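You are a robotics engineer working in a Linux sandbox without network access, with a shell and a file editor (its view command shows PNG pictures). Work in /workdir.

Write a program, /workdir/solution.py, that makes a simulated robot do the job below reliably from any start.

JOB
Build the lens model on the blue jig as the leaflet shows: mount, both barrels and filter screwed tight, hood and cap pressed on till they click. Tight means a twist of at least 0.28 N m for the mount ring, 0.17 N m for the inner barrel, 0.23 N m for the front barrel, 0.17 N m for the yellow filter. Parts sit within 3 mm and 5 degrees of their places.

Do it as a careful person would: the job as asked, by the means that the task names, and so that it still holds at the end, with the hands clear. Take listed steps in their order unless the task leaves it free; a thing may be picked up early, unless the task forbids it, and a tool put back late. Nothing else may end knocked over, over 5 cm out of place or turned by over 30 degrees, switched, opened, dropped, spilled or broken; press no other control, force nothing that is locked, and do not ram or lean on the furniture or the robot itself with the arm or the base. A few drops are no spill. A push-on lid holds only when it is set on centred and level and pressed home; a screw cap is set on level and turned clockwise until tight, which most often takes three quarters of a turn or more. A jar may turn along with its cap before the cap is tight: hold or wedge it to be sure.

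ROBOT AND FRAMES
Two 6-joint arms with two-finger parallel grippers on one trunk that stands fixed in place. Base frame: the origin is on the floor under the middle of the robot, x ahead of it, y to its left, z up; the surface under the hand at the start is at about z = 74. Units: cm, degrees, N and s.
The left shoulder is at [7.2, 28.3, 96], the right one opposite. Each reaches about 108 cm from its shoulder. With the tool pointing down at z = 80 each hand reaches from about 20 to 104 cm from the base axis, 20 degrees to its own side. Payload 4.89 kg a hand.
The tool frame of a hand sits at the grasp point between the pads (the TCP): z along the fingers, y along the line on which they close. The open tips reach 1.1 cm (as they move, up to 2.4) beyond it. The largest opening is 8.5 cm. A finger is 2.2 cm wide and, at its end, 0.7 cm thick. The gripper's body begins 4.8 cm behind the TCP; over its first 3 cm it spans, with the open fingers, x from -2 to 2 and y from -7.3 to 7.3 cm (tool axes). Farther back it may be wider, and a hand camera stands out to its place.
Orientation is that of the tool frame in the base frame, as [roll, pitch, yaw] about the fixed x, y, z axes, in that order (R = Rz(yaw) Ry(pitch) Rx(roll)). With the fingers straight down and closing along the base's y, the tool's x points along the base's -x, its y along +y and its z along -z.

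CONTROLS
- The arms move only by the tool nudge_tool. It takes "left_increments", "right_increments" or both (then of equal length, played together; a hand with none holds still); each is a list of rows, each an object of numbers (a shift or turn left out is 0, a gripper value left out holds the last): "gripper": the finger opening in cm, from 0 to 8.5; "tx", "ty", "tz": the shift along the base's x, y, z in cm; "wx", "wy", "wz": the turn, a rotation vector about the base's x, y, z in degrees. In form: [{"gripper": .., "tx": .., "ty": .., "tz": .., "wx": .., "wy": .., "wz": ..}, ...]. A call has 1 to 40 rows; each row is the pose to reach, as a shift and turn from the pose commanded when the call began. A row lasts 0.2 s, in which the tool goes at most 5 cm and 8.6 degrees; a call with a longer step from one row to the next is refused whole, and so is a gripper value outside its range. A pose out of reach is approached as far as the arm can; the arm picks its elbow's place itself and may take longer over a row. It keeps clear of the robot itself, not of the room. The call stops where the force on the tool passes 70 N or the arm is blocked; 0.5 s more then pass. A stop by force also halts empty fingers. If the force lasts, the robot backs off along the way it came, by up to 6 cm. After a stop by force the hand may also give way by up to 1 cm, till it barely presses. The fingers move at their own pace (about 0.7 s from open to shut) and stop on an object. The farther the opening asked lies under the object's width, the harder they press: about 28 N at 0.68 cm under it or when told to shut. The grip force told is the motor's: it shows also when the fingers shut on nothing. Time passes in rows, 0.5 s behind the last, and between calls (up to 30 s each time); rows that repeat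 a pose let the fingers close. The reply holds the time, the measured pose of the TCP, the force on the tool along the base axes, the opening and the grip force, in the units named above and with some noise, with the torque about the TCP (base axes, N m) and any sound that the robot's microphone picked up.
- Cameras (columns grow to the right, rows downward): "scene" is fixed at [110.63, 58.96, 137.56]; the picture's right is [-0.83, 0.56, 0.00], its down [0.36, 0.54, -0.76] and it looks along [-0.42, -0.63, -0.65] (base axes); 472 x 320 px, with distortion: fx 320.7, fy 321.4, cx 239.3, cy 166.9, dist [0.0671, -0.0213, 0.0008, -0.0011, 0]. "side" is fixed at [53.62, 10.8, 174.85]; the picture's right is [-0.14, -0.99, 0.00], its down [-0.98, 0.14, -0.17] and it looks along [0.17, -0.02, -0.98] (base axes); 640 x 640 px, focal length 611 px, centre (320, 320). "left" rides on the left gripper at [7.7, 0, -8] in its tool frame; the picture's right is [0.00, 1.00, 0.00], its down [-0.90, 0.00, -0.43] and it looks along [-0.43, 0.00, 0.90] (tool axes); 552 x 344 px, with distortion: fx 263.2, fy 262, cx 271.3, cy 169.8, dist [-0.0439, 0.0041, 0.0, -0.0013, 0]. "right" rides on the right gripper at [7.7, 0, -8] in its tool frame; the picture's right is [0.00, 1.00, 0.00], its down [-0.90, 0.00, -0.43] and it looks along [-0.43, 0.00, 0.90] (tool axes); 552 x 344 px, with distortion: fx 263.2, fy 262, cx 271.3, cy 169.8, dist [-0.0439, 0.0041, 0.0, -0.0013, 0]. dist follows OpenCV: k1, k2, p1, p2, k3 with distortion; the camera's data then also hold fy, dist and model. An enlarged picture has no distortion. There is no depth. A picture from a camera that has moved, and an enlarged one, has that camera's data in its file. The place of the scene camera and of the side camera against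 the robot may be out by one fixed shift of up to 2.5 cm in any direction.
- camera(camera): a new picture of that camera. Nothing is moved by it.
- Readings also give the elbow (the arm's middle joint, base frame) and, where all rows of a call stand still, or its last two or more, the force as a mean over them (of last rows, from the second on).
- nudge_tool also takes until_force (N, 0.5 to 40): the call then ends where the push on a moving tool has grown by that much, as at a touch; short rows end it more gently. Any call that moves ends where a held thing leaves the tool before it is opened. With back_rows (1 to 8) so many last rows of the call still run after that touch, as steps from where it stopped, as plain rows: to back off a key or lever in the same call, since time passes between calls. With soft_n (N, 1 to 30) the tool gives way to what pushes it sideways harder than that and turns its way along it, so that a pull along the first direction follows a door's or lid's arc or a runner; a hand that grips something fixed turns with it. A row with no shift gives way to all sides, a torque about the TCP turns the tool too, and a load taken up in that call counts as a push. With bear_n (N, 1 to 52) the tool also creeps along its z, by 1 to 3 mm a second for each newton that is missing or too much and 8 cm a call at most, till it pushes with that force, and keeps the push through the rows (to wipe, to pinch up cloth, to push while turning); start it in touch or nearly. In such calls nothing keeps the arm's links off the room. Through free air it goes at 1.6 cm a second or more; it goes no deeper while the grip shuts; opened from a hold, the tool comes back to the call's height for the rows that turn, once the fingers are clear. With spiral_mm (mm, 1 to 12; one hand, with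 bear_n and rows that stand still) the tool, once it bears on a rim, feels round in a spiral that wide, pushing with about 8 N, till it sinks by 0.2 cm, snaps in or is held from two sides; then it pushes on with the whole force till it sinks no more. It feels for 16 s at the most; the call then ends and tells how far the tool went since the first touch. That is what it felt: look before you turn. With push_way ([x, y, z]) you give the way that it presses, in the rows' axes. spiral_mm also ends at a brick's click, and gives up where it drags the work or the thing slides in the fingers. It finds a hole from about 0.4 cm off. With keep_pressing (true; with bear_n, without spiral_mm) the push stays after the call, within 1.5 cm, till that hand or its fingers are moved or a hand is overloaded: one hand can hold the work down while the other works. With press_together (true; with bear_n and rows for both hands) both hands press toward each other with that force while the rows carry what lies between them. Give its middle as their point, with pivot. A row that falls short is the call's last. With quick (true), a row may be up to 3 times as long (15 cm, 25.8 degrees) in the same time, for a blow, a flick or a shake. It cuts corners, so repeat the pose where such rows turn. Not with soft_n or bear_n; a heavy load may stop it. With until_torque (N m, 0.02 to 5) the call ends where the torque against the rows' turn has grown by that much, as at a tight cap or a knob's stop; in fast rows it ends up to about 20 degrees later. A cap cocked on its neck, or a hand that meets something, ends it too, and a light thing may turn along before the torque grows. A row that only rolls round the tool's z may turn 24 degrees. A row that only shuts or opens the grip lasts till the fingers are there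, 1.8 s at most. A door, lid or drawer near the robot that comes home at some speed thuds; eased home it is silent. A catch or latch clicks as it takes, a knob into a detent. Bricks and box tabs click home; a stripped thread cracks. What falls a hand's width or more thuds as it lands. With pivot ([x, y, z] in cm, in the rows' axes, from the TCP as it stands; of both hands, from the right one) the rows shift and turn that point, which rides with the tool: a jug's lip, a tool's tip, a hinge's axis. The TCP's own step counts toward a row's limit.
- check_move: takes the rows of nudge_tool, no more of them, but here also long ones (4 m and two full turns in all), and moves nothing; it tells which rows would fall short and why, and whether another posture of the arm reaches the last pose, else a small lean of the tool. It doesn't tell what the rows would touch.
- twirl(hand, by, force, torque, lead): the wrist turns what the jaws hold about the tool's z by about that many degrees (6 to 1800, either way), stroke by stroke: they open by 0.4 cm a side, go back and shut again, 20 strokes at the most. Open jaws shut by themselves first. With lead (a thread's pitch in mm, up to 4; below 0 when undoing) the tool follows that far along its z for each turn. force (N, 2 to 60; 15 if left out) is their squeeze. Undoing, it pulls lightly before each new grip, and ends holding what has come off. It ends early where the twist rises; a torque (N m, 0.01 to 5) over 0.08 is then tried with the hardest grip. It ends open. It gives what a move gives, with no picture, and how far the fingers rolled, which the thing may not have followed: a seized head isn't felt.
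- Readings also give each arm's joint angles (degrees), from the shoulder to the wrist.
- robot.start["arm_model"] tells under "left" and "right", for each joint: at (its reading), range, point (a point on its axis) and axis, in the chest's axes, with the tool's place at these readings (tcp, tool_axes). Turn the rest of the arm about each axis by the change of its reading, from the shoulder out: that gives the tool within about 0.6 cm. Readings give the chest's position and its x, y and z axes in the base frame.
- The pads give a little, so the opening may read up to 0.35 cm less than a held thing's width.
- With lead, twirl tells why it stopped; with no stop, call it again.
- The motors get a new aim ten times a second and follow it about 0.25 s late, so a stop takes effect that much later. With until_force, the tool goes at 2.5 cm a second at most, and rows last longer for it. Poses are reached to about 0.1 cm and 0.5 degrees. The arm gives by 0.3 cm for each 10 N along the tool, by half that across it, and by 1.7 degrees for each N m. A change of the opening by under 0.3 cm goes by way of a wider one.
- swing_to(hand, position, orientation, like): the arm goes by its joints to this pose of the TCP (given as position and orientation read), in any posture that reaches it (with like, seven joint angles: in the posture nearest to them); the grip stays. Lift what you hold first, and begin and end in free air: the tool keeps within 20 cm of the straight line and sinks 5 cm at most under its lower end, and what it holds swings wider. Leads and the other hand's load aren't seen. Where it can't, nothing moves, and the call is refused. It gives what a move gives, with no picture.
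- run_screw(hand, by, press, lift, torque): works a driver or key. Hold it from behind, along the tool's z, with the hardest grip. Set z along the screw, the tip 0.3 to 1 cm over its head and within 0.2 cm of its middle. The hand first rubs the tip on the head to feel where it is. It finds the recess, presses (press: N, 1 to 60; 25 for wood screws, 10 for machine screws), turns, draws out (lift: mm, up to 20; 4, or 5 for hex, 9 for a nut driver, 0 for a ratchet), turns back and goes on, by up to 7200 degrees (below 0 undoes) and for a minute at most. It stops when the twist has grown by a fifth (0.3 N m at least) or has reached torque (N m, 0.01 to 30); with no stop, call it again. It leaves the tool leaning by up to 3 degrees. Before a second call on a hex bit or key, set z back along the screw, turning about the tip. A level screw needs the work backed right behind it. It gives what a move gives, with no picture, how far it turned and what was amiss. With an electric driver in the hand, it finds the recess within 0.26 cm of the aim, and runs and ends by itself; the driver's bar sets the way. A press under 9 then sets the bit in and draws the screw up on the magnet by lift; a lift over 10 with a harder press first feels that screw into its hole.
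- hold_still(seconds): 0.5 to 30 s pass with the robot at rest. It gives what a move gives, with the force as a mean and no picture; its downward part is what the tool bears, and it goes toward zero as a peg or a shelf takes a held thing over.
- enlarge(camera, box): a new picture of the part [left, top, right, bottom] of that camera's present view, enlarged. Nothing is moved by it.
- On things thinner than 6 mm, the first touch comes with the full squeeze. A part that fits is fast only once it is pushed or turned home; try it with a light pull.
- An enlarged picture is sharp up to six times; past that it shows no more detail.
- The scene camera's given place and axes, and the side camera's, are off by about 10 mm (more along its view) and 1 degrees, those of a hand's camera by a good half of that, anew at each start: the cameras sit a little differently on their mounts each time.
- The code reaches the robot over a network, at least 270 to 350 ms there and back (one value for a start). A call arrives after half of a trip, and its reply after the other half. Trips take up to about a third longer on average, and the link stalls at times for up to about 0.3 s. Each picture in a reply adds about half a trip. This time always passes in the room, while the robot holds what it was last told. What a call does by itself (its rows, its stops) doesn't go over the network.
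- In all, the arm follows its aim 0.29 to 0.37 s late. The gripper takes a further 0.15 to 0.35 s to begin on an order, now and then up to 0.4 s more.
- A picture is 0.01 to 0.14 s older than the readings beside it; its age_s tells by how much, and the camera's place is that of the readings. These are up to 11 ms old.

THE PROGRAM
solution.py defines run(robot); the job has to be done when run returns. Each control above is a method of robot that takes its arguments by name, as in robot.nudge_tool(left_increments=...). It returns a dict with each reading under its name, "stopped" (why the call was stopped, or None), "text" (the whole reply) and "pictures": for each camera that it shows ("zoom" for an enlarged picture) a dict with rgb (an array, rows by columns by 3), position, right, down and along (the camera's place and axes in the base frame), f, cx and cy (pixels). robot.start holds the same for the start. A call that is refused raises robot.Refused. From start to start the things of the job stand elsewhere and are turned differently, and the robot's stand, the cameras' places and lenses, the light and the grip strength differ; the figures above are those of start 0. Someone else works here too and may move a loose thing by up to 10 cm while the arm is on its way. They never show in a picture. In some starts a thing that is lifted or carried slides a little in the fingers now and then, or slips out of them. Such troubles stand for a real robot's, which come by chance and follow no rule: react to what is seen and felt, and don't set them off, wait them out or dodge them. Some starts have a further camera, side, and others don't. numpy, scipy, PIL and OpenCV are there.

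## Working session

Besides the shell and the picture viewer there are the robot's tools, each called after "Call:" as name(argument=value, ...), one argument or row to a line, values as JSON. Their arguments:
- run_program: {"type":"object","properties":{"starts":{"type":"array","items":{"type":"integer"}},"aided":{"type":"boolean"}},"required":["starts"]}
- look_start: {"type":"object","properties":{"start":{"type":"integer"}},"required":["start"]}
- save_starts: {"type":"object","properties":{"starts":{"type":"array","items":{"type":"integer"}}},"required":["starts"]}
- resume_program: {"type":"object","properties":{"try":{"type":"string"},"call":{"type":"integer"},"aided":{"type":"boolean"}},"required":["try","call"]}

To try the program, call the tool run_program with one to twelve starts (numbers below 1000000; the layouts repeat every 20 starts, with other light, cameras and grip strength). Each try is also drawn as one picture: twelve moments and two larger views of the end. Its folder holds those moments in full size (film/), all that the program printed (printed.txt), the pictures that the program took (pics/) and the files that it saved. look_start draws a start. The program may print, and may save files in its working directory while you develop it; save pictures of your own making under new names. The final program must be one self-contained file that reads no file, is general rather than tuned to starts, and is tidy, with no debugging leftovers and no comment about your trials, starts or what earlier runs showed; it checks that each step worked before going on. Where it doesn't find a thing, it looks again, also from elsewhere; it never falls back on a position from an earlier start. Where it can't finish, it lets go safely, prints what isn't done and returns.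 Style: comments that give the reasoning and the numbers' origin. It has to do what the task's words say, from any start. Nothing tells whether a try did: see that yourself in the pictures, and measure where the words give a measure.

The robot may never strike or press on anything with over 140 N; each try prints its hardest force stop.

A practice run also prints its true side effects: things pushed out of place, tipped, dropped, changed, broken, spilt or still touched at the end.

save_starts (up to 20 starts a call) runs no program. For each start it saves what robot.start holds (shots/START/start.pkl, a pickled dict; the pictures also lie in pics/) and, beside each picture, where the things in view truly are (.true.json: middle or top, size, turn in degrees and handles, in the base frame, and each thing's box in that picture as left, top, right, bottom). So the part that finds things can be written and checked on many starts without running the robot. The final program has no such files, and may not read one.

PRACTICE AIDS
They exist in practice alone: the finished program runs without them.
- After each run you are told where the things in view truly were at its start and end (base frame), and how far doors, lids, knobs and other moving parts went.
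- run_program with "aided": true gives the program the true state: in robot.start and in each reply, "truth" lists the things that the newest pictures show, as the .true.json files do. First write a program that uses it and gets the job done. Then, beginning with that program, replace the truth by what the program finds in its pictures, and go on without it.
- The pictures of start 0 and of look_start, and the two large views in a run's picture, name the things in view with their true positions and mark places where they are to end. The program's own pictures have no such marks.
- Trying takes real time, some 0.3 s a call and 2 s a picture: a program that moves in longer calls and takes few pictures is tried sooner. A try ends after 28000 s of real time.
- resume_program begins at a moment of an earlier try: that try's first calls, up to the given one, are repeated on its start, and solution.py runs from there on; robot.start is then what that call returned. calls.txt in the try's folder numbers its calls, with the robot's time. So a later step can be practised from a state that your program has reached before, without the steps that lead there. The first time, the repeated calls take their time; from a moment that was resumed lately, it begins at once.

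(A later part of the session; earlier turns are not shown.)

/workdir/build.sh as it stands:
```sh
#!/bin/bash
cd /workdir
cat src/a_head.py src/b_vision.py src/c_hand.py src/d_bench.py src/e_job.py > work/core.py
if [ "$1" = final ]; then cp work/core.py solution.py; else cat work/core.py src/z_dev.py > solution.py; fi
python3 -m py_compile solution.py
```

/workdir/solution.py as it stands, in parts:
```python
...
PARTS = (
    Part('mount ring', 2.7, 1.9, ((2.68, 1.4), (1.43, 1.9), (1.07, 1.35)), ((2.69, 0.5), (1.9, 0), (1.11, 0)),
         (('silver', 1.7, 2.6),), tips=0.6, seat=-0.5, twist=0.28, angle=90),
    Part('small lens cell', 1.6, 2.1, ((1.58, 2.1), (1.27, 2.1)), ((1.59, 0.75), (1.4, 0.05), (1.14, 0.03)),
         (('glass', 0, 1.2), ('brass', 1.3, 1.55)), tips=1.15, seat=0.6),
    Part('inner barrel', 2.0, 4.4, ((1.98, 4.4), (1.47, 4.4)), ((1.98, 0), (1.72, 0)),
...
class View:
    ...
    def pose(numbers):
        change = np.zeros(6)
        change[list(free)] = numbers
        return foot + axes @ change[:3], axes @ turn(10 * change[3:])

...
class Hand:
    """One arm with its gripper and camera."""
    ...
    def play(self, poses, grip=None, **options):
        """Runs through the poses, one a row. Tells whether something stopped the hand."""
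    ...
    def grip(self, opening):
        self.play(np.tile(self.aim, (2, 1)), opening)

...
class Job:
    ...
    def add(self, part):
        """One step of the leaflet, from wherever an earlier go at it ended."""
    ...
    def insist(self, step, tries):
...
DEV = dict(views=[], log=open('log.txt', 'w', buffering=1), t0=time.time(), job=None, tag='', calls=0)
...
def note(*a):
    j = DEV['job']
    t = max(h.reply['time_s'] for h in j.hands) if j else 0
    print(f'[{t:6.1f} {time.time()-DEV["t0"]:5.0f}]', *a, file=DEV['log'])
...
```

```bash
cd /workdir; for s in 12 19 26 40; do echo == $s; grep -E "RAMP|twirl|until_torque" runs/023_start$s/log.txt | sed -E 's/the commanded pose.*//; s/grip None pose//' | cut -c1-330 | head -40; done
```

```text
== 12
[ 221.1   235]    twirl 1440 True [83.01, 0.0, 78.11] [179.7, -0.1, -106.1] ['fingers rolled: 61.0', 'strokes: 3', 'stopped: the twist at the wrist rose to the torque asked for']
[ 241.5   238] RAMP before [('mount ', -118.0), ('inner ', 24.0), ('front ', -111.0), ('yellow', 44.0)] 73.89982546685329
[ 252.1   245]    play right {'until_torque': 0.4}  [82.98 -0.02 78.1  -0.31  0.06 60.2 ] off [-0.01 -0.04 -0.01] F [-0.8, 1.3, -0.3] w 5.28 20.4 stopped in row 31 (right hand): the torque grew by the amount asked; 
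[ 252.1   246] RAMP after True [('mount ', -131.0), ('inner ', 24.0), ('front ', -111.0), ('yellow', 44.0)] 60.20026180005236 [-0.01, 0.06, -0.1] stopped in row 31 (right hand): the torque grew by the amount asked; 
[ 339.8   394]    twirl 1440 True [83.0, 0.02, 81.73] [-179.5, 0.1, -172.3] ['fingers rolled: 1042.0', 'strokes: 8', 'stopped: the twist at the wrist rose to the torque asked for']
[ 422.6   398] RAMP before [('mount ', -128.0), ('inner ', 40.0), ('front ', -111.0), ('yellow', 44.0)] 39.90000000000002
[ 434.9   409]    play right {'until_torque': 0.43000000000000005}  [83.06 -0.02 81.86 -0.04  0.09 20.5 ] off [ 0.03 -0.07 -0.  ] F [1.7, -2.9, 1.4] w 3.94 20.8  
[ 439.9   414]    play right {'until_torque': 0.14}  [83.07 -0.02 81.85 -0.04  0.2  10.8 ] off [ 0.02 -0.04 -0.01] F [0.6, 0.0, 0.2] w 3.94 20.9 stopped in row 21 (right hand): the torque grew by the amount asked; 
[ 439.9   415] RAMP after True [('mount ', -131.0), ('inner ', 24.0), ('front ', -111.0), ('yellow', 44.0)] 10.800000000000015 [0.02, -0.03, -0.06] stopped in row 21 (right hand): the torque grew by the amount asked; 
[ 641.5   689]    twirl 1440 False [83.02, 0.03, 84.63] [179.4, -0.2, 45.9] ['fingers rolled: 1030.0', 'strokes: 7']
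[ 712.9   727]    twirl 1440 True [83.01, 0.01, 84.74] [179.7, -0.1, -107.5] ['fingers rolled: 26.0', 'strokes: 2', 'stopped: the twist at the wrist rose to the torque asked for']
[ 741.8   729] RAMP before [('mount ', -131.0), ('inner ', 24.0), ('front ', -96.0), ('yellow', 44.0)] 72.4997381999476
[ 753.5   757]    play right {'until_torque': 0.4}  [82.99 -0.   84.67  0.1  -0.2  52.9 ] off [-0.01 -0.01  0.  ] F [4.1, 0.1, -0.4] w 4.93 20.7  
[ 764.9   792]    play right {'until_torque': 0.36000000000000004}  [83.01 -0.   84.67  0.05 -0.08 33.1 ] off [ 0.02 -0.01  0.  ] F [0.3, 0.4, 2.5] w 4.93 21.1  
[ 780.6   832]    play right {'until_torque': 0.28}  [83.01 -0.   84.66 -0.19 -0.05 13.1 ] off [ 0.01 -0.   -0.01] F [-0.2, -2.3, -0.5] w 4.93 21.3  
[ 786.3   847]    play right {'until_torque': 0.20000000000000004}  [83.01 -0.01 84.66 -0.1  -0.01  5.8 ] off [ 0.   -0.01 -0.  ] F [0.6, -1.7, 0.6] w 4.93 20.7 stopped in row 16 (right hand): the torque grew by the amount asked; 
[ 786.3   849] RAMP after True [('mount ', -131.0), ('inner ', 24.0), ('front ', -162.0), ('yellow', 44.0)] 5.799999999999995 [0.0, 0.0, -0.09] stopped in row 16 (right hand): the torque grew by the amount asked; 
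[ 799.0   880] RAMP -0.1:0.18 -0.3:0.20 -1.0:0.20 -1.3:0.27 -2.0:0.16 -2.3:0.18 -3.0:0.18 -3.2:0.26 [('mount ', -131.0), ('inner ', 24.0), ('front ', -165.0), ('yellow', 44.0)]
[1093.7  1198]    twirl 1440 True [83.01, 0.01, 86.45] [-179.6, -0.3, -178.5] ['fingers rolled: 688.0', 'strokes: 6', 'stopped: the twist at the wrist rose to the torque asked for']
[1150.0  1202] RAMP before [('mount ', -131.0), ('inner ', 24.0), ('front ', -165.0), ('yellow', 65.0)] 1.4999127334931188
[1161.8  1222]    play left {'until_torque': 0.4}  [ 82.99   0.01  86.58  -0.16  -0.16 -17.9 ] off [-0.02  0.02  0.01] F [2.1, -3.2, 0.4] w 5.0 20.7  
[1172.3  1244]    play left {'until_torque': 0.20000000000000004}  [ 83.    -0.    86.59  -0.08   0.06 -38.  ] off [0.   0.   0.01] F [0.1, 1.8, 0.2] w 4.92 20.1  
[1186.0  1274]    play left {'until_torque': 0.19000000000000003}  [ 82.99  -0.    86.59  -0.     0.   -57.9 ] off [-0.01  0.    0.01] F [4.1, -1.7, 0.2] w 4.92 20.0  
[1188.2  1277]    play left {'until_torque': 0.14}  [ 83.01  -0.    86.58   0.12   0.19 -59.9 ] off [ 0.02  0.   -0.01] F [0.7, -0.1, -0.2] w 4.92 20.2 stopped in row 6 (left hand): the torque grew by the amount asked; 
[1188.2  1279] RAMP after True [('mount ', -131.0), ('inner ', 24.0), ('front ', 174.0), ('yellow', 22.0)] -59.89982546685329 [-0.01, -0.03, 0.01] stopped in row 6 (left hand): the torque grew by the amount asked; 
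[1200.8  1303] RAMP 0.1:-0.02 -0.2:0.27 -0.8:0.26 -1.4:0.25 -1.6:0.19 -2.2:0.27 -2.7:0.29 -3.4:0.29 [('mount ', -131.0), ('inner ', 24.0), ('front ', 171.0), ('yellow', 18.0)]
== 19
[ 152.5   162]    twirl 1440 True [78.0, 4.98, 78.18] [179.8, 0.1, 109.2] ['fingers rolled: 61.0', 'strokes: 3', 'stopped: the twist at the wrist rose to the torque asked for']
[ 175.5   166] RAMP before [('mount ', -29.0), ('inner ', -171.0), ('front ', 3.0), ('yellow', -134.0)] 2.399912733493096
[ 186.4   173]    play left {'until_torque': 0.4}  [ 78.1    4.95  78.14   0.07   0.29 -12.9 ] off [ 0.03 -0.03 -0.01] F [0.3, 0.0, -0.5] w 5.34 20.8 stopped in row 34 (left hand): the torque grew by the amount asked; 
[ 186.4   175] RAMP after True [('mount ', -44.0), ('inner ', -171.0), ('front ', 3.0), ('yellow', -134.0)] -12.900000000000027 [-0.02, 0.03, -0.04] stopped in row 34 (left hand): the torque grew by the amount asked; 
[ 250.2   310]    twirl 1440 True [77.99, 5.01, 81.75] [179.2, 0.3, 70.7] ['fingers rolled: 1004.0', 'strokes: 8', 'stopped: the twist at the wrist rose to the torque asked for']
[ 335.5   315] RAMP before [('mount ', -44.0), ('inner ', -151.0), ('front ', 3.0), ('yellow', -134.0)] 2.300000000000008
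[ 347.7   334]    play left {'until_torque': 0.45000000000000007}  [ 78.07   4.96  81.83   0.09   0.29 -16.9 ] off [ 0.   -0.02  0.  ] F [-1.0, 0.2, 0.1] w 3.95 19.7  
[ 352.3   339]    play left {'until_torque': 0.12000000000000005}  [ 78.08   4.95  81.83   0.09   0.18 -25.6 ] off [ 0.01 -0.02  0.  ] F [1.0, 0.5, -1.0] w 3.95 20.3 stopped in row 19 (left hand): the torque grew by the amount asked; 
[ 352.3   340] RAMP after True [('mount ', -44.0), ('inner ', -171.0), ('front ', 3.0), ('yellow', -134.0)] -25.599999999999987 [0.01, 0.0, -0.13] stopped in row 19 (left hand): the torque grew by the amount asked; 
[ 622.5   664]    twirl 1440 False [78.02, 5.04, 84.55] [179.4, 0.0, 57.4] ['fingers rolled: 1030.0', 'strokes: 7']
[ 696.3   698]    twirl 1440 True [78.02, 5.01, 84.74] [-179.9, -0.2, -152.2] ['fingers rolled: 16.0', 'strokes: 2', 'stopped: the twist at the wrist rose to the torque asked for']
[ 724.0   701] RAMP before [('mount ', -44.0), ('inner ', -171.0), ('front ', 22.0), ('yellow', -134.0)] 44.00017453314672
[ 736.1   729]    play right {'until_torque': 0.43000000000000005}  [78.04  5.01 84.75 -0.17  0.14 24.1 ] off [-0.   -0.    0.02] F [-3.1, -0.6, 0.2] w 5.0 20.8  
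[ 747.1   750]    play right {'until_torque': 0.32000000000000006}  [78.04  5.   84.75 -0.11  0.09  4.4 ] off [-0.   -0.01  0.01] F [-2.7, -0.9, 1.7] w 5.0 20.8  
[ 761.6   787]    play right {'until_torque': 0.26}  [ 78.07   4.99  84.75  -0.29   0.08 -15.6 ] off [ 0.03 -0.02  0.01] F [-4.6, -2.1, 1.2] w 5.0 20.3  
[ 775.8   823]    play right {'until_torque': 0.22000000000000003}  [ 78.1    4.94  84.72  -0.4   -0.21 -35.8 ] off [ 0.04 -0.06 -0.03] F [-0.2, -2.3, 0.0] w 4.93 19.4  
[ 777.7   827]    play right {'until_torque': 0.23000000000000004}  [ 78.09   4.94  84.72  -0.34  -0.12 -37.4 ] off [ 0.01 -0.03 -0.01] F [-0.9, -1.3, -0.5] w 4.93 19.2 stopped in row 5 (right hand): the torque grew by the amount asked; 
[ 777.7   828] RAMP after True [('mount ', -44.0), ('inner ', -171.0), ('front ', -49.0), ('yellow', -134.0)] -37.40052360050352 [0.01, 0.01, -0.03] stopped in row 5 (right hand): the torque grew by the amount asked; 
[ 790.6   862] RAMP -0.2:0.19 -0.4:0.16 -1.0:0.23 -1.5:0.15 -1.8:0.22 -2.4:0.20 -3.1:0.20 -3.3:0.19 [('mount ', -44.0), ('inner ', -171.0), ('front ', -52.0), ('yellow', -134.0)]
[ 827.6   977]    twirl 1440 True [78.0, 4.95, 86.52] [179.5, -0.3, -148.2] ['fingers rolled: 692.0', 'strokes: 6', 'stopped: the twist at the wrist rose to the torque asked for']
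[ 896.7   982] RAMP before [('mount ', -30.0), ('inner ', -158.0), ('front ', -39.0), ('yellow', -114.0)] 43.89999999999999
[ 910.0  1006]    play right {'until_torque': 0.41000000000000003}  [78.1   5.02 86.59  0.13 -0.05 24.4 ] off [ 0.02 -0.02  0.  ] F [-0.3, -0.1, 0.5] w 5.02 20.7  
[ 923.0  1025]    play right {'until_torque': 0.23000000000000004}  [78.11  4.99 86.64  0.11 -0.09  4.4 ] off [ 0.02 -0.04  0.05] F [-0.7, -0.6, 2.5] w 4.93 20.0  
[ 936.0  1054]    play right {'until_torque': 0.21000000000000005}  [ 78.12   4.97  86.62  -0.06   0.22 -12.1 ] off [ 0.02 -0.04  0.01] F [0.0, -0.8, -0.2] w 4.93 19.7 stopped in row 35 (right hand): the torque grew by the amount asked; 
[ 936.0  1056] RAMP after True [('mount ', -44.0), ('inner ', -171.0), ('front ', -76.0), ('yellow', -157.0)] -12.099825466853282 [0.0, -0.01, -0.08] stopped in row 35 (right hand): the torque grew by the amount asked; 
[ 949.1  1091] RAMP -0.1:0.16 -0.3:0.21 -0.9:0.21 -1.5:0.29 -1.7:0.20 -2.3:0.27 -2.9:0.30 -3.5:0.29 [('mount ', -44.0), ('inner ', -171.0), ('front ', -79.0), ('yellow', -160.0)]
== 26
[ 151.4   164]    twirl 1440 True [83.0, 14.98, 78.19] [179.9, 0.1, 105.7] ['fingers rolled: 62.0', 'strokes: 3', 'stopped: the twist at the wrist rose to the torque asked for']
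[ 171.6   168] RAMP before [('mount ', -131.0), ('inner ', 65.0), ('front ', 162.0), ('yellow', 107.0)] 10.000174533146705
[ 182.2   174]    play left {'until_torque': 0.38000000000000006}  [82.93 14.98 78.17  0.11  0.09 -5.  ] off [0.01 0.   0.02] F [0.4, 0.4, -0.1] w 5.38 41.3 stopped in row 34 (left hand): the torque grew by the amount asked; 
[ 182.2   176] RAMP after True [('mount ', -145.0), ('inner ', 65.0), ('front ', 162.0), ('yellow', 107.0)] -5.000087266506907 [0.0, -0.06, 0.09] stopped in row 34 (left hand): the torque grew by the amount asked; 
[ 279.6   336]    twirl 1440 True [83.0, 14.97, 81.77] [179.5, 0.1, 81.7] ['fingers rolled: 1007.0', 'strokes: 8', 'stopped: the twist at the wrist rose to the torque asked for']
[ 363.7   340] RAMP before [('mount ', -145.0), ('inner ', 85.0), ('front ', 162.0), ('yellow', 107.0)] 10.20017453314671
[ 375.0   355]    play left {'until_torque': 0.47000000000000003}  [82.89 15.   81.8  -0.05 -0.3  -9.4 ] off [-0.01  0.02 -0.01] F [3.6, -0.3, 0.4] w 3.91 41.6  
[ 378.0   359]    play left {'until_torque': 0.09000000000000002}  [ 82.89  15.01  81.8   -0.02  -0.1  -14.1 ] off [-0.01  0.02 -0.  ] F [-0.5, 0.2, -0.1] w 3.91 41.7 stopped in row 11 (left hand): the torque grew by the amount asked; 
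[ 378.0   360] RAMP after True [('mount ', -145.0), ('inner ', 65.0), ('front ', 162.0), ('yellow', 107.0)] -14.099999999999994 [-0.01, 0.01, -0.05] stopped in row 11 (left hand): the torque grew by the amount asked; 
[ 686.5   706]    twirl 1440 False [82.97, 14.97, 84.68] [-179.9, 0.6, 23.7] ['fingers rolled: 990.0', 'strokes: 6']
[ 750.4   747]    twirl 1440 True [82.99, 14.93, 84.73] [180.0, 0.0, 98.9] ['fingers rolled: 83.0', 'strokes: 3', 'stopped: the twist at the wrist rose to the torque asked for']
[ 782.5   752] RAMP before [('mount ', -145.0), ('inner ', 65.0), ('front ', 148.0), ('yellow', 107.0)] 9.899999999999999
[ 800.3   793]    play left {'until_torque': 0.41000000000000003}  [82.9  15.   84.68  0.1  -0.02 -9.6 ] off [0.01 0.01 0.01] F [-0.3, 0.6, -0.6] w 4.96 41.6  
[ 809.7   817]    play left {'until_torque': 0.22000000000000003}  [ 82.9   15.02  84.68   0.19  -0.08 -22.1 ] off [0.   0.02 0.01] F [0.0, 0.1, 1.1] w 4.96 41.3 stopped in row 26 (left hand): the torque grew by the amount asked; 
[ 809.7   818] RAMP after True [('mount ', -145.0), ('inner ', 65.0), ('front ', 116.0), ('yellow', 107.0)] -22.100000000000016 [0.0, 0.03, -0.04] stopped in row 26 (left hand): the torque grew by the amount asked; 
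[ 822.0   849] RAMP -0.2:0.17 -0.4:0.19 -1.1:0.19 -1.3:0.25 -2.1:0.21 -2.4:0.16 -3.1:0.17 -3.3:0.18 [('mount ', -146.0), ('inner ', 65.0), ('front ', 113.0), ('yellow', 107.0)]
[ 930.9  1017]    twirl 1440 True [83.01, 14.98, 86.47] [-179.9, 0.6, 76.1] ['fingers rolled: 647.0', 'strokes: 6', 'stopped: the twist at the wrist rose to the torque asked for']
[ 989.7  1021] RAMP before [('mount ', -145.0), ('inner ', 65.0), ('front ', 113.0), ('yellow', 140.0)] 9.999825466853267
[1002.2  1040]    play left {'until_torque': 0.43000000000000005}  [82.89 14.99 86.59 -0.13 -0.18 -9.7 ] off [ 0.   -0.01  0.  ] F [0.6, 0.2, 1.2] w 4.96 41.5  
[1017.8  1069]    play left {'until_torque': 0.20000000000000004}  [ 82.91  15.03  86.59  -0.09   0.05 -29.3 ] off [0.02 0.04 0.  ] F [0.4, 0.9, 0.7] w 4.96 42.1  
[1021.4  1078]    play left {'until_torque': 0.18000000000000005}  [ 82.9   15.03  86.59  -0.16  -0.25 -32.5 ] off [0.   0.02 0.  ] F [0.8, 0.4, 0.0] w 4.96 41.4 stopped in row 8 (left hand): the torque grew by the amount asked; 
[1021.4  1079] RAMP after True [('mount ', -145.0), ('inner ', 65.0), ('front ', 91.0), ('yellow', 97.0)] -32.49999999999999 [-0.05, 0.01, 0.01] stopped in row 8 (left hand): the torque grew by the amount asked; 
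[1034.8  1111] RAMP 0.0:-0.01 -0.2:0.22 -0.9:0.23 -1.5:0.23 -1.7:0.20 -2.4:0.22 -3.0:0.24 -3.2:0.24 [('mount ', -146.0), ('inner ', 65.0), ('front ', 87.0), ('yellow', 94.0)]
== 40
[ 246.2   251]    twirl 1440 True [78.02, 5.02, 78.18] [-179.9, 0.1, -125.3] ['fingers rolled: 61.0', 'strokes: 3', 'stopped: the twist at the wrist rose to the torque asked for']
[ 264.9   254] RAMP before [('mount ', 19.0), ('inner ', -64.0), ('front ', 125.0), ('yellow', -86.0)] 54.7
[ 275.0   263]    play left {'until_torque': 0.45000000000000007}  [77.99  4.96 78.1   0.17  0.41 41.2 ] off [-0.03  0.03 -0.  ] F [-0.6, 0.3, -0.3] w 5.29 43.0 stopped in row 31 (left hand): the torque grew by the amount asked; 
[ 275.0   264] RAMP after True [('mount ', 7.0), ('inner ', -64.0), ('front ', 125.0), ('yellow', -86.0)] 41.19930186475478 [-0.02, -0.01, -0.02] stopped in row 31 (left hand): the torque grew by the amount asked; 
[ 344.5   384]    twirl 1440 False [77.99, 5.01, 81.82] [179.3, 0.6, 15.7] ['fingers rolled: 890.0', 'strokes: 6']
[ 408.2   404]    twirl 1440 True [77.99, 4.98, 81.78] [-179.9, 0.0, 80.3] ['fingers rolled: 128.0', 'strokes: 3', 'stopped: the twist at the wrist rose to the torque asked for']
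[ 441.4   407] RAMP before [('mount ', 7.0), ('inner ', -50.0), ('front ', 125.0), ('yellow', -86.0)] 2.599999999999998
[ 451.9   416]    play left {'until_torque': 0.42000000000000004}  [ 78.1    4.96  81.8   -0.02  -0.1  -12.1 ] off [ 0.01  0.01 -0.03] F [1.3, -0.2, 0.6] w 3.94 43.7 stopped in row 33 (left hand): the torque grew by the amount asked; 
[ 451.9   417] RAMP after True [('mount ', 7.0), ('inner ', -64.0), ('front ', 125.0), ('yellow', -86.0)] -12.100000000000003 [0.03, 0.0, 0.04] stopped in row 33 (left hand): the torque grew by the amount asked; 
[ 660.5   685]    twirl 1440 False [78.0, 5.0, 84.5] [179.6, -0.1, 55.0] ['fingers rolled: 970.0', 'strokes: 6']
[ 724.7   727]    twirl 1440 True [78.0, 4.99, 84.71] [-179.8, -0.1, 170.3] ['fingers rolled: 104.0', 'strokes: 3', 'stopped: the twist at the wrist rose to the torque asked for']
[ 757.6   732] RAMP before [('mount ', 7.0), ('inner ', -64.0), ('front ', 111.0), ('yellow', -86.0)] 43.90008726650691
[ 774.4   767]    play right {'until_torque': 0.44000000000000006}  [78.01  4.97 84.68  0.22 -0.01 24.4 ] off [-0.01  0.01 -0.01] F [-0.8, 2.2, -0.8] w 5.02 43.4  
[ 787.0   794]    play right {'until_torque': 0.23000000000000004}  [78.01  4.98 84.68  0.01 -0.1   7.7 ] off [-0.01  0.02 -0.01] F [-0.3, 1.4, -1.0] w 5.02 43.7 stopped in row 35 (right hand): the torque grew by the amount asked; 
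[ 787.0   796] RAMP after True [('mount ', 7.0), ('inner ', -64.0), ('front ', 75.0), ('yellow', -86.0)] 7.699999999999989 [0.0, 0.0, -0.12] stopped in row 35 (right hand): the torque grew by the amount asked; 
[ 799.7   826] RAMP -0.1:0.20 -0.3:0.21 -1.0:0.19 -1.3:0.25 -2.0:0.19 -2.2:0.19 -3.0:0.21 -3.3:0.20 [('mount ', 7.0), ('inner ', -64.0), ('front ', 72.0), ('yellow', -86.0)]
[ 835.6   950]    twirl 1440 True [77.98, 4.98, 86.59] [179.6, -0.8, -163.5] ['fingers rolled: 691.0', 'strokes: 7', 'stopped: the twist at the wrist rose to the torque asked for']
[ 903.8   953] RAMP before [('mount ', 17.0), ('inner ', -54.0), ('front ', 83.0), ('yellow', -69.0)] 43.999738199947615
[ 920.8   985]    play right {'until_torque': 0.43000000000000005}  [77.97  4.95 86.61  0.05  0.13 24.5 ] off [-0.05  0.05  0.01] F [-1.3, 2.6, 0.2] w 4.98 43.6  
[ 933.0  1007]    play right {'until_torque': 0.19000000000000003}  [77.97  4.96 86.61  0.16  0.32  7.8 ] off [-0.02  0.04  0.  ] F [-0.5, 1.8, 0.0] w 4.98 43.7 stopped in row 36 (right hand): the torque grew by the amount asked; 
[ 933.0  1008] RAMP after True [('mount ', 7.0), ('inner ', -64.0), ('front ', 53.0), ('yellow', -105.0)] 7.799476399496523 [0.0, -0.01, -0.03] stopped in row 36 (right hand): the torque grew by the amount asked; 
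[ 945.8  1030] RAMP -0.1:0.16 -0.3:0.19 -0.9:0.22 -1.5:0.24 -1.7:0.26 -2.3:0.25 -2.8:0.26 -3.5:0.23 [('mount ', 7.0), ('inner ', -64.0), ('front ', 49.0), ('yellow', -108.0)]
```

```bash
cd /workdir && cat > work/exp9.py <<'E'

def _yaws(j):
    r = j.robot.camera(camera='scene')
    return [(t['name'][:5], t['yaw'], t['foot_top_z'][0]) for t in r['truth'] if t['name'] in ('mount ring', 'inner barrel', 'front barrel', 'yellow filter', 'large lens cell')]
def _tighten2(hand, torque):
    j = DEV['job']
    note('RAMP before', DEV['tag'], _yaws(j), hand.pose[5])
    hand.grip(0); y0 = hand.pose[5]; out = []; high = 0
    step = 4 if DEV['tag'] == 'front barrel' else 2
    for k in range(45):
        hand.play(hand.aim - np.minimum(np.arange(1, 9), 4)[:, None] * [0, 0, 0, 0, 0, step / 4])
        tq = hand.reply[hand.name + '_torque'][2]
        out.append(f'{y0 - hand.pose[5]:.0f}:{tq:.2f}' + str(hand.reply.get('heard', '')))
        high += tq > 0.7
        if k % 8 == 7 or high > 1:
            note('RAMP', ' '.join(out), _yaws(j)); out = []
        if high > 1: break
    return True
Hand.tighten = _tighten2
def _build(j):
    j.insist(j.prepare, 4)
    bare = j.bench.jig[1] < 7
    for part in PARTS[:10]:
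        if part in PARTS[3:6] or (bare and not part.twist): continue
        j.rolled = 0.0
        j.insist(lambda _: j.add(part), 3)
Job.build = _build
E
./build.sh && cat work/exp9.py >> solution.py && python3 -m py_compile solution.py
```

```text
(no output)
```

Call:
run_program(
  starts=[26,40],
  aided=true,
)

```text
start 26: the program ran to its end; ended at 993 s after 349 calls; force stops 0; side effects: none; picture: runs/024_start26/film.png
truly, at the start (base frame, cm): small lens cell middle [82.1, -10.2, 75.1], turned -119.0 degrees; scale ring middle [66.7, 19.7, 74.5], turned 97.0 degrees; ribbed focus ring middle [81.6, 32.7, 74.9], turned -120.0 degrees; aperture ring middle [71.0, 6.4, 74.5], turned -140.0 degrees; iris unit middle [90.9, 33.6, 74.8], turned 105.0 degrees; large lens cell middle [78.7, 25.0, 74.8], turned 158.0 degrees; mount ring middle [65.6, 38.0, 74.9], turned -55.0 degrees; inner barrel middle [94.8, 46.3, 76.2], turned 65.0 degrees; front barrel middle [93.1, 10.8, 75.7], turned 162.0 degrees; yellow filter middle [67.8, -10.0, 74.6], turned 107.0 degrees; lens hood middle [77.4, 46.2, 75.4], turned 177.0 degrees; hood cap middle [95.8, -4.1, 74.7], turned 39.0 degrees
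truly, at the end (base frame, cm): small lens cell middle [83.0, 15.0, 77.6], turned -119.0 degrees; scale ring middle [66.7, 19.7, 74.5], turned 97.0 degrees; ribbed focus ring middle [81.6, 32.7, 74.9], turned -120.0 degrees; aperture ring middle [71.0, 6.4, 74.5], turned -140.0 degrees; iris unit middle [83.0, 15.0, 81.5], turned 104.0 degrees; large lens cell middle [83.0, 15.0, 82.7], turned 60.0 degrees; mount ring middle [83.0, 15.0, 76.4], turned -145.0 degrees; inner barrel middle [83.0, 15.0, 79.1], turned 49.0 degrees; front barrel middle [83.0, 15.0, 82.5], turned 162.0 degrees; yellow filter middle [83.0, 15.0, 84.5], turned 107.0 degrees; lens hood middle [77.4, 46.2, 75.4], turned 177.0 degrees; hood cap middle [95.8, -4.1, 74.7], turned 39.0 degrees
the left hand did not get through (stopped in row 8 (left hand): the held thing left the tool; the commanded pose is now the measured one)

start 40: the program ran to its end; ended at 725 s after 220 calls; force stops 0; side effects: none; picture: runs/024_start40/film.png
truly, at the start (base frame, cm): small lens cell middle [87.2, -22.6, 75.1], turned -130.0 degrees; scale ring middle [90.6, 9.2, 74.5], turned 117.0 degrees; ribbed focus ring middle [74.8, 19.0, 74.9], turned -31.0 degrees; aperture ring middle [79.4, -17.3, 74.5], turned 56.0 degrees; iris unit middle [72.8, -4.1, 74.8], turned 110.0 degrees; large lens cell middle [66.3, -7.3, 74.8], turned 44.0 degrees; mount ring middle [84.7, 37.7, 74.9], turned 101.0 degrees; inner barrel middle [92.6, 19.8, 76.2], turned -64.0 degrees; front barrel middle [90.6, -7.0, 75.7], turned 125.0 degrees; yellow filter middle [57.0, -8.0, 74.6], turned -86.0 degrees; lens hood middle [74.3, 39.7, 75.4], turned 100.0 degrees; hood cap middle [66.7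, 5.1, 74.7], turned -96.0 degrees
truly, at the end (base frame, cm): small lens cell middle [87.2, -22.6, 75.1], turned -130.0 degrees; scale ring middle [90.6, 9.2, 74.5], turned 117.0 degrees; ribbed focus ring middle [74.8, 19.0, 74.9], turned -31.0 degrees; aperture ring middle [79.4, -17.3, 74.5], turned 56.0 degrees; iris unit middle [72.8, -4.1, 74.8], turned 110.0 degrees; large lens cell middle [66.3, -7.3, 74.8], turned 44.0 degrees; mount ring middle [78.0, 5.0, 76.4], turned 11.0 degrees; inner barrel middle [78.0, 5.0, 79.1], turned -64.0 degrees; front barrel middle [78.0, 5.0, 82.5], turned 125.0 degrees; yellow filter middle [78.0, 5.0, 84.5], turned -86.0 degrees; lens hood middle [74.3, 39.7, 75.4], turned 100.0 degrees; hood cap middle [66.7, 5.1, 74.7], turned -96.0 degrees
```

```bash
cd /workdir; for s in 40 26; do echo == $s; grep -E "RAMP|twirl" runs/024_start$s/log.txt | cut -c15-300 | head -50; done
```

```text
== 40
    twirl 1440 True [77.98, 4.96, 78.12] [179.9, 0.1, 101.5] ['fingers rolled: 61.0', 'strokes: 3', 'stopped: the twist at the wrist rose to the torque asked for']
 RAMP before mount ring [('large', 44.0, 74.0), ('mount', 27.0, 75.4), ('inner', -64.0, 74.0), ('front', 125.0, 74.0), ('yello', -86.0, 74.0)] 2.300174533146734
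 RAMP 1:0.16 3:0.20 5:0.22 8:0.23 9:0.28 11:0.28 13:0.24 16:0.28 [('large', 44.0, 74.0), ('mount', 12.0, 75.4), ('inner', -64.0, 74.0), ('front', 125.0, 74.0), ('yello', -86.0, 74.0)]
 RAMP 17:0.30 19:0.46 21:0.29 23:0.26 25:0.48 26:0.80 28:1.07 [('large', 44.0, 74.0), ('mount', 10.0, 75.4), ('inner', -64.0, 74.0), ('front', 125.0, 74.0), ('yello', -86.0, 74.0)]
    twirl 1440 False [78.0, 4.98, 81.69] [179.7, 0.5, 12.2] ['fingers rolled: 1040.0', 'strokes: 7']
    twirl 1440 True [78.0, 4.98, 81.8] [-180.0, 0.1, 173.5] ['fingers rolled: 8.0', 'strokes: 2', 'stopped: the twist at the wrist rose to the torque asked for']
 RAMP before inner barrel [('large', 44.0, 74.0), ('mount', 11.0, 75.4), ('inner', -42.0, 76.9), ('front', 125.0, 74.0), ('yello', -86.0, 74.0)] 2.4000000000000057
 RAMP 2:0.12 4:0.14 6:0.17 8:0.19 9:0.25 11:0.29 14:0.30 15:0.31 [('large', 44.0, 74.0), ('mount', 11.0, 75.4), ('inner', -57.0, 76.9), ('front', 125.0, 74.0), ('yello', -86.0, 74.0)]
 RAMP 17:0.29 19:0.26 21:0.32 23:0.49 25:0.39 27:0.26 29:0.16 31:0.38 [('large', 44.0, 74.0), ('mount', 11.0, 75.4), ('inner', -64.0, 76.9), ('front', 125.0, 74.0), ('yello', -86.0, 74.0)]
 RAMP 33:0.59 34:0.77 36:0.71 [('large', 44.0, 74.0), ('mount', 10.0, 75.4), ('inner', -64.0, 76.9), ('front', 125.0, 74.0), ('yello', -86.0, 74.0)]
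    twirl 1440 False [78.0, 5.0, 84.61] [179.4, 0.2, 53.4] ['fingers rolled: 1030.0', 'strokes: 7']
    twirl 1440 True [77.98, 4.98, 84.68] [179.7, 0.4, -94.2] ['fingers rolled: 26.0', 'strokes: 2', 'stopped: the twist at the wrist rose to the torque asked for']
 RAMP before front barrel [('large', 44.0, 74.0), ('mount', 11.0, 75.4), ('inner', -64.0, 76.9), ('front', 148.0, 80.7), ('yello', -86.0, 74.0)] 85.7999127334931
 RAMP 3:0.15 7:0.19 11:0.23 15:0.28 19:0.36 23:0.33 27:0.70 31:0.56 [('large', 44.0, 74.0), ('mount', 11.0, 75.4), ('inner', -64.0, 76.9), ('front', 125.0, 80.7), ('yello', -86.0, 74.0)]
 RAMP 35:0.27 39:0.62 42:0.99 46:0.83 [('large', 44.0, 74.0), ('mount', 10.0, 75.4), ('inner', -64.0, 76.9), ('front', 125.0, 80.7), ('yello', -86.0, 74.0)]
    twirl 1440 True [78.03, 4.99, 86.55] [-179.9, 0.1, 120.5] ['fingers rolled: 655.0', 'strokes: 6', 'stopped: the twist at the wrist rose to the torque asked for']
 RAMP before yellow filter [('large', 44.0, 74.0), ('mount', 11.0, 75.4), ('inner', -64.0, 76.9), ('front', 125.0, 80.7), ('yello', -68.0, 83.9)] 43.999999999999986
 RAMP 2:0.16 3:0.23 5:0.23 7:0.27 9:0.33 11:0.30 14:0.32 15:0.32 [('large', 44.0, 74.0), ('mount', 11.0, 75.4), ('inner', -64.0, 76.9), ('front', 125.0, 80.7), ('yello', -84.0, 83.9)]
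 RAMP 17:0.34 19:0.54 21:0.44 23:0.39 26:0.26 27:0.41 29:0.59 30:0.77 [('large', 44.0, 74.0), ('mount', 10.0, 75.4), ('inner', -64.0, 76.9), ('front', 125.0, 80.7), ('yello', -86.0, 83.9)]
 RAMP 32:0.99 [('large', 44.0, 74.0), ('mount', 10.0, 75.4), ('inner', -64.0, 76.9), ('front', 125.0, 80.7), ('yello', -86.0, 83.9)]
== 26
    twirl 1440 True [82.98, 15.0, 78.1] [-180.0, -0.2, 106.9] ['fingers rolled: 62.0', 'strokes: 3', 'stopped: the twist at the wrist rose to the torque asked for']
 RAMP before mount ring [('large', 158.0, 74.0), ('mount', -130.0, 75.4), ('inner', 65.0, 74.0), ('front', 162.0, 74.0), ('yello', 107.0, 74.0)] 10.19982546685327
 RAMP 2:0.20 4:0.22 6:0.24 8:0.25 10:0.30 12:0.27 14:0.32 15:0.64 [('large', 158.0, 74.0), ('mount', -145.0, 75.4), ('inner', 65.0, 74.0), ('front', 162.0, 74.0), ('yello', 107.0, 74.0)]
 RAMP 17:0.69 19:0.60 21:0.56 23:0.42 26:0.34 28:0.20 30:0.17 31:0.46 [('large', 158.0, 74.0), ('mount', -145.0, 75.4), ('inner', 65.0, 74.0), ('front', 162.0, 74.0), ('yello', 107.0, 74.0)]
 RAMP 33:0.77 35:0.94 [('large', 158.0, 74.0), ('mount', -145.0, 75.4), ('inner', 65.0, 74.0), ('front', 162.0, 74.0), ('yello', 107.0, 74.0)]
    twirl 1440 False [82.94, 15.01, 81.69] [179.5, 0.0, 19.9] ['fingers rolled: 1020.0', 'strokes: 6']
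    twirl 1440 True [82.98, 14.93, 81.91] [179.4, -0.2, -137.8] ['fingers rolled: 31.0', 'strokes: 2', 'stopped: the twist at the wrist rose to the torque asked for']
 RAMP before inner barrel [('large', 158.0, 74.0), ('mount', -145.0, 75.4), ('inner', 70.0, 76.9), ('front', 162.0, 74.0), ('yello', 107.0, 74.0)] 42.20017453314672
 RAMP 1:0.13 3:0.17 6:0.21 8:0.12 9:0.17 11:0.22 13:0.21 15:0.20 [('large', 158.0, 74.0), ('mount', -145.0, 75.4), ('inner', 59.0, 76.9), ('front', 162.0, 74.0), ('yello', 107.0, 74.0)]
 RAMP 17:0.27 19:0.28 21:0.30 23:0.30 25:0.31 27:0.45 29:0.70 30:0.63 [('large', 158.0, 74.0), ('mount', -145.0, 75.4), ('inner', 49.0, 76.9), ('front', 162.0, 74.0), ('yello', 107.0, 74.0)]
 RAMP 33:0.57 35:0.45 37:0.44 39:0.32 41:0.32 43:0.29 46:0.13 47:0.21 [('large', 158.0, 74.0), ('mount', -145.0, 75.4), ('inner', 49.0, 76.9), ('front', 162.0, 74.0), ('yello', 107.0, 74.0)]
 RAMP 49:0.40 51:0.61 53:0.66 55:0.63 57:0.52 59:0.46 61:0.39 63:0.36 [('large', 158.0, 74.0), ('mount', -145.0, 75.4), ('inner', 49.0, 76.9), ('front', 162.0, 74.0), ('yello', 107.0, 74.0)]
 RAMP 65:0.26 68:0.15 70:0.14 71:0.37 73:0.55 75:0.64 77:0.71 79:0.50 [('large', 158.0, 74.0), ('mount', -145.0, 75.4), ('inner', 49.0, 76.9), ('front', 162.0, 74.0), ('yello', 107.0, 74.0)]
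    twirl 1440 False [82.99, 14.99, 84.55] [179.1, 0.1, 19.7] ['fingers rolled: 910.0', 'strokes: 6']
    twirl 1440 True [83.0, 14.96, 84.68] [179.7, -0.1, 108.9] ['fingers rolled: 131.0', 'strokes: 3', 'stopped: the twist at the wrist rose to the torque asked for']
 RAMP before front barrel [('large', 78.0, 81.9), ('mount', -143.0, 75.4), ('inner', 50.0, 76.9), ('front', -180.0, 80.7), ('yello', 107.0, 74.0)] 10.1000872665069
 RAMP 4:0.22 8:0.26 11:0.30 15:0.32 19:0.71 23:0.73 [('large', 60.0, 81.9), ('mount', -145.0, 75.4), ('inner', 49.0, 76.9), ('front', 162.0, 80.7), ('yello', 107.0, 74.0)]
    twirl 1440 True [83.03, 14.99, 86.71] [179.8, 0.2, -169.8] ['fingers rolled: 692.0', 'strokes: 7', 'stopped: the twist at the wrist rose to the torque asked for']
 RAMP before yellow filter [('large', 67.0, 81.9), ('mount', -138.0, 75.4), ('inner', 56.0, 76.9), ('front', 169.0, 80.7), ('yello', 124.0, 83.9)] 10.200349066559255
 RAMP 2:0.29 4:0.29 6:0.28 8:0.29 10:0.30 12:0.34 14:0.31 16:0.32 [('large', 60.0, 81.9), ('mount', -145.0, 75.4), ('inner', 49.0, 76.9), ('front', 162.0, 80.7), ('yello', 109.0, 83.9)]
 RAMP 18:0.34 19:0.34 21:0.28 24:0.12 26:0.30 27:0.42 29:0.60 31:0.75 [('large', 60.0, 81.9), ('mount', -145.0, 75.4), ('inner', 49.0, 76.9), ('front', 162.0, 80.7), ('yello', 107.0, 83.9)]
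 RAMP 33:0.73 [('large', 60.0, 81.9), ('mount', -145.0, 75.4), ('inner', 49.0, 76.9), ('front', 162.0, 80.7), ('yello', 107.0, 83.9)]
```

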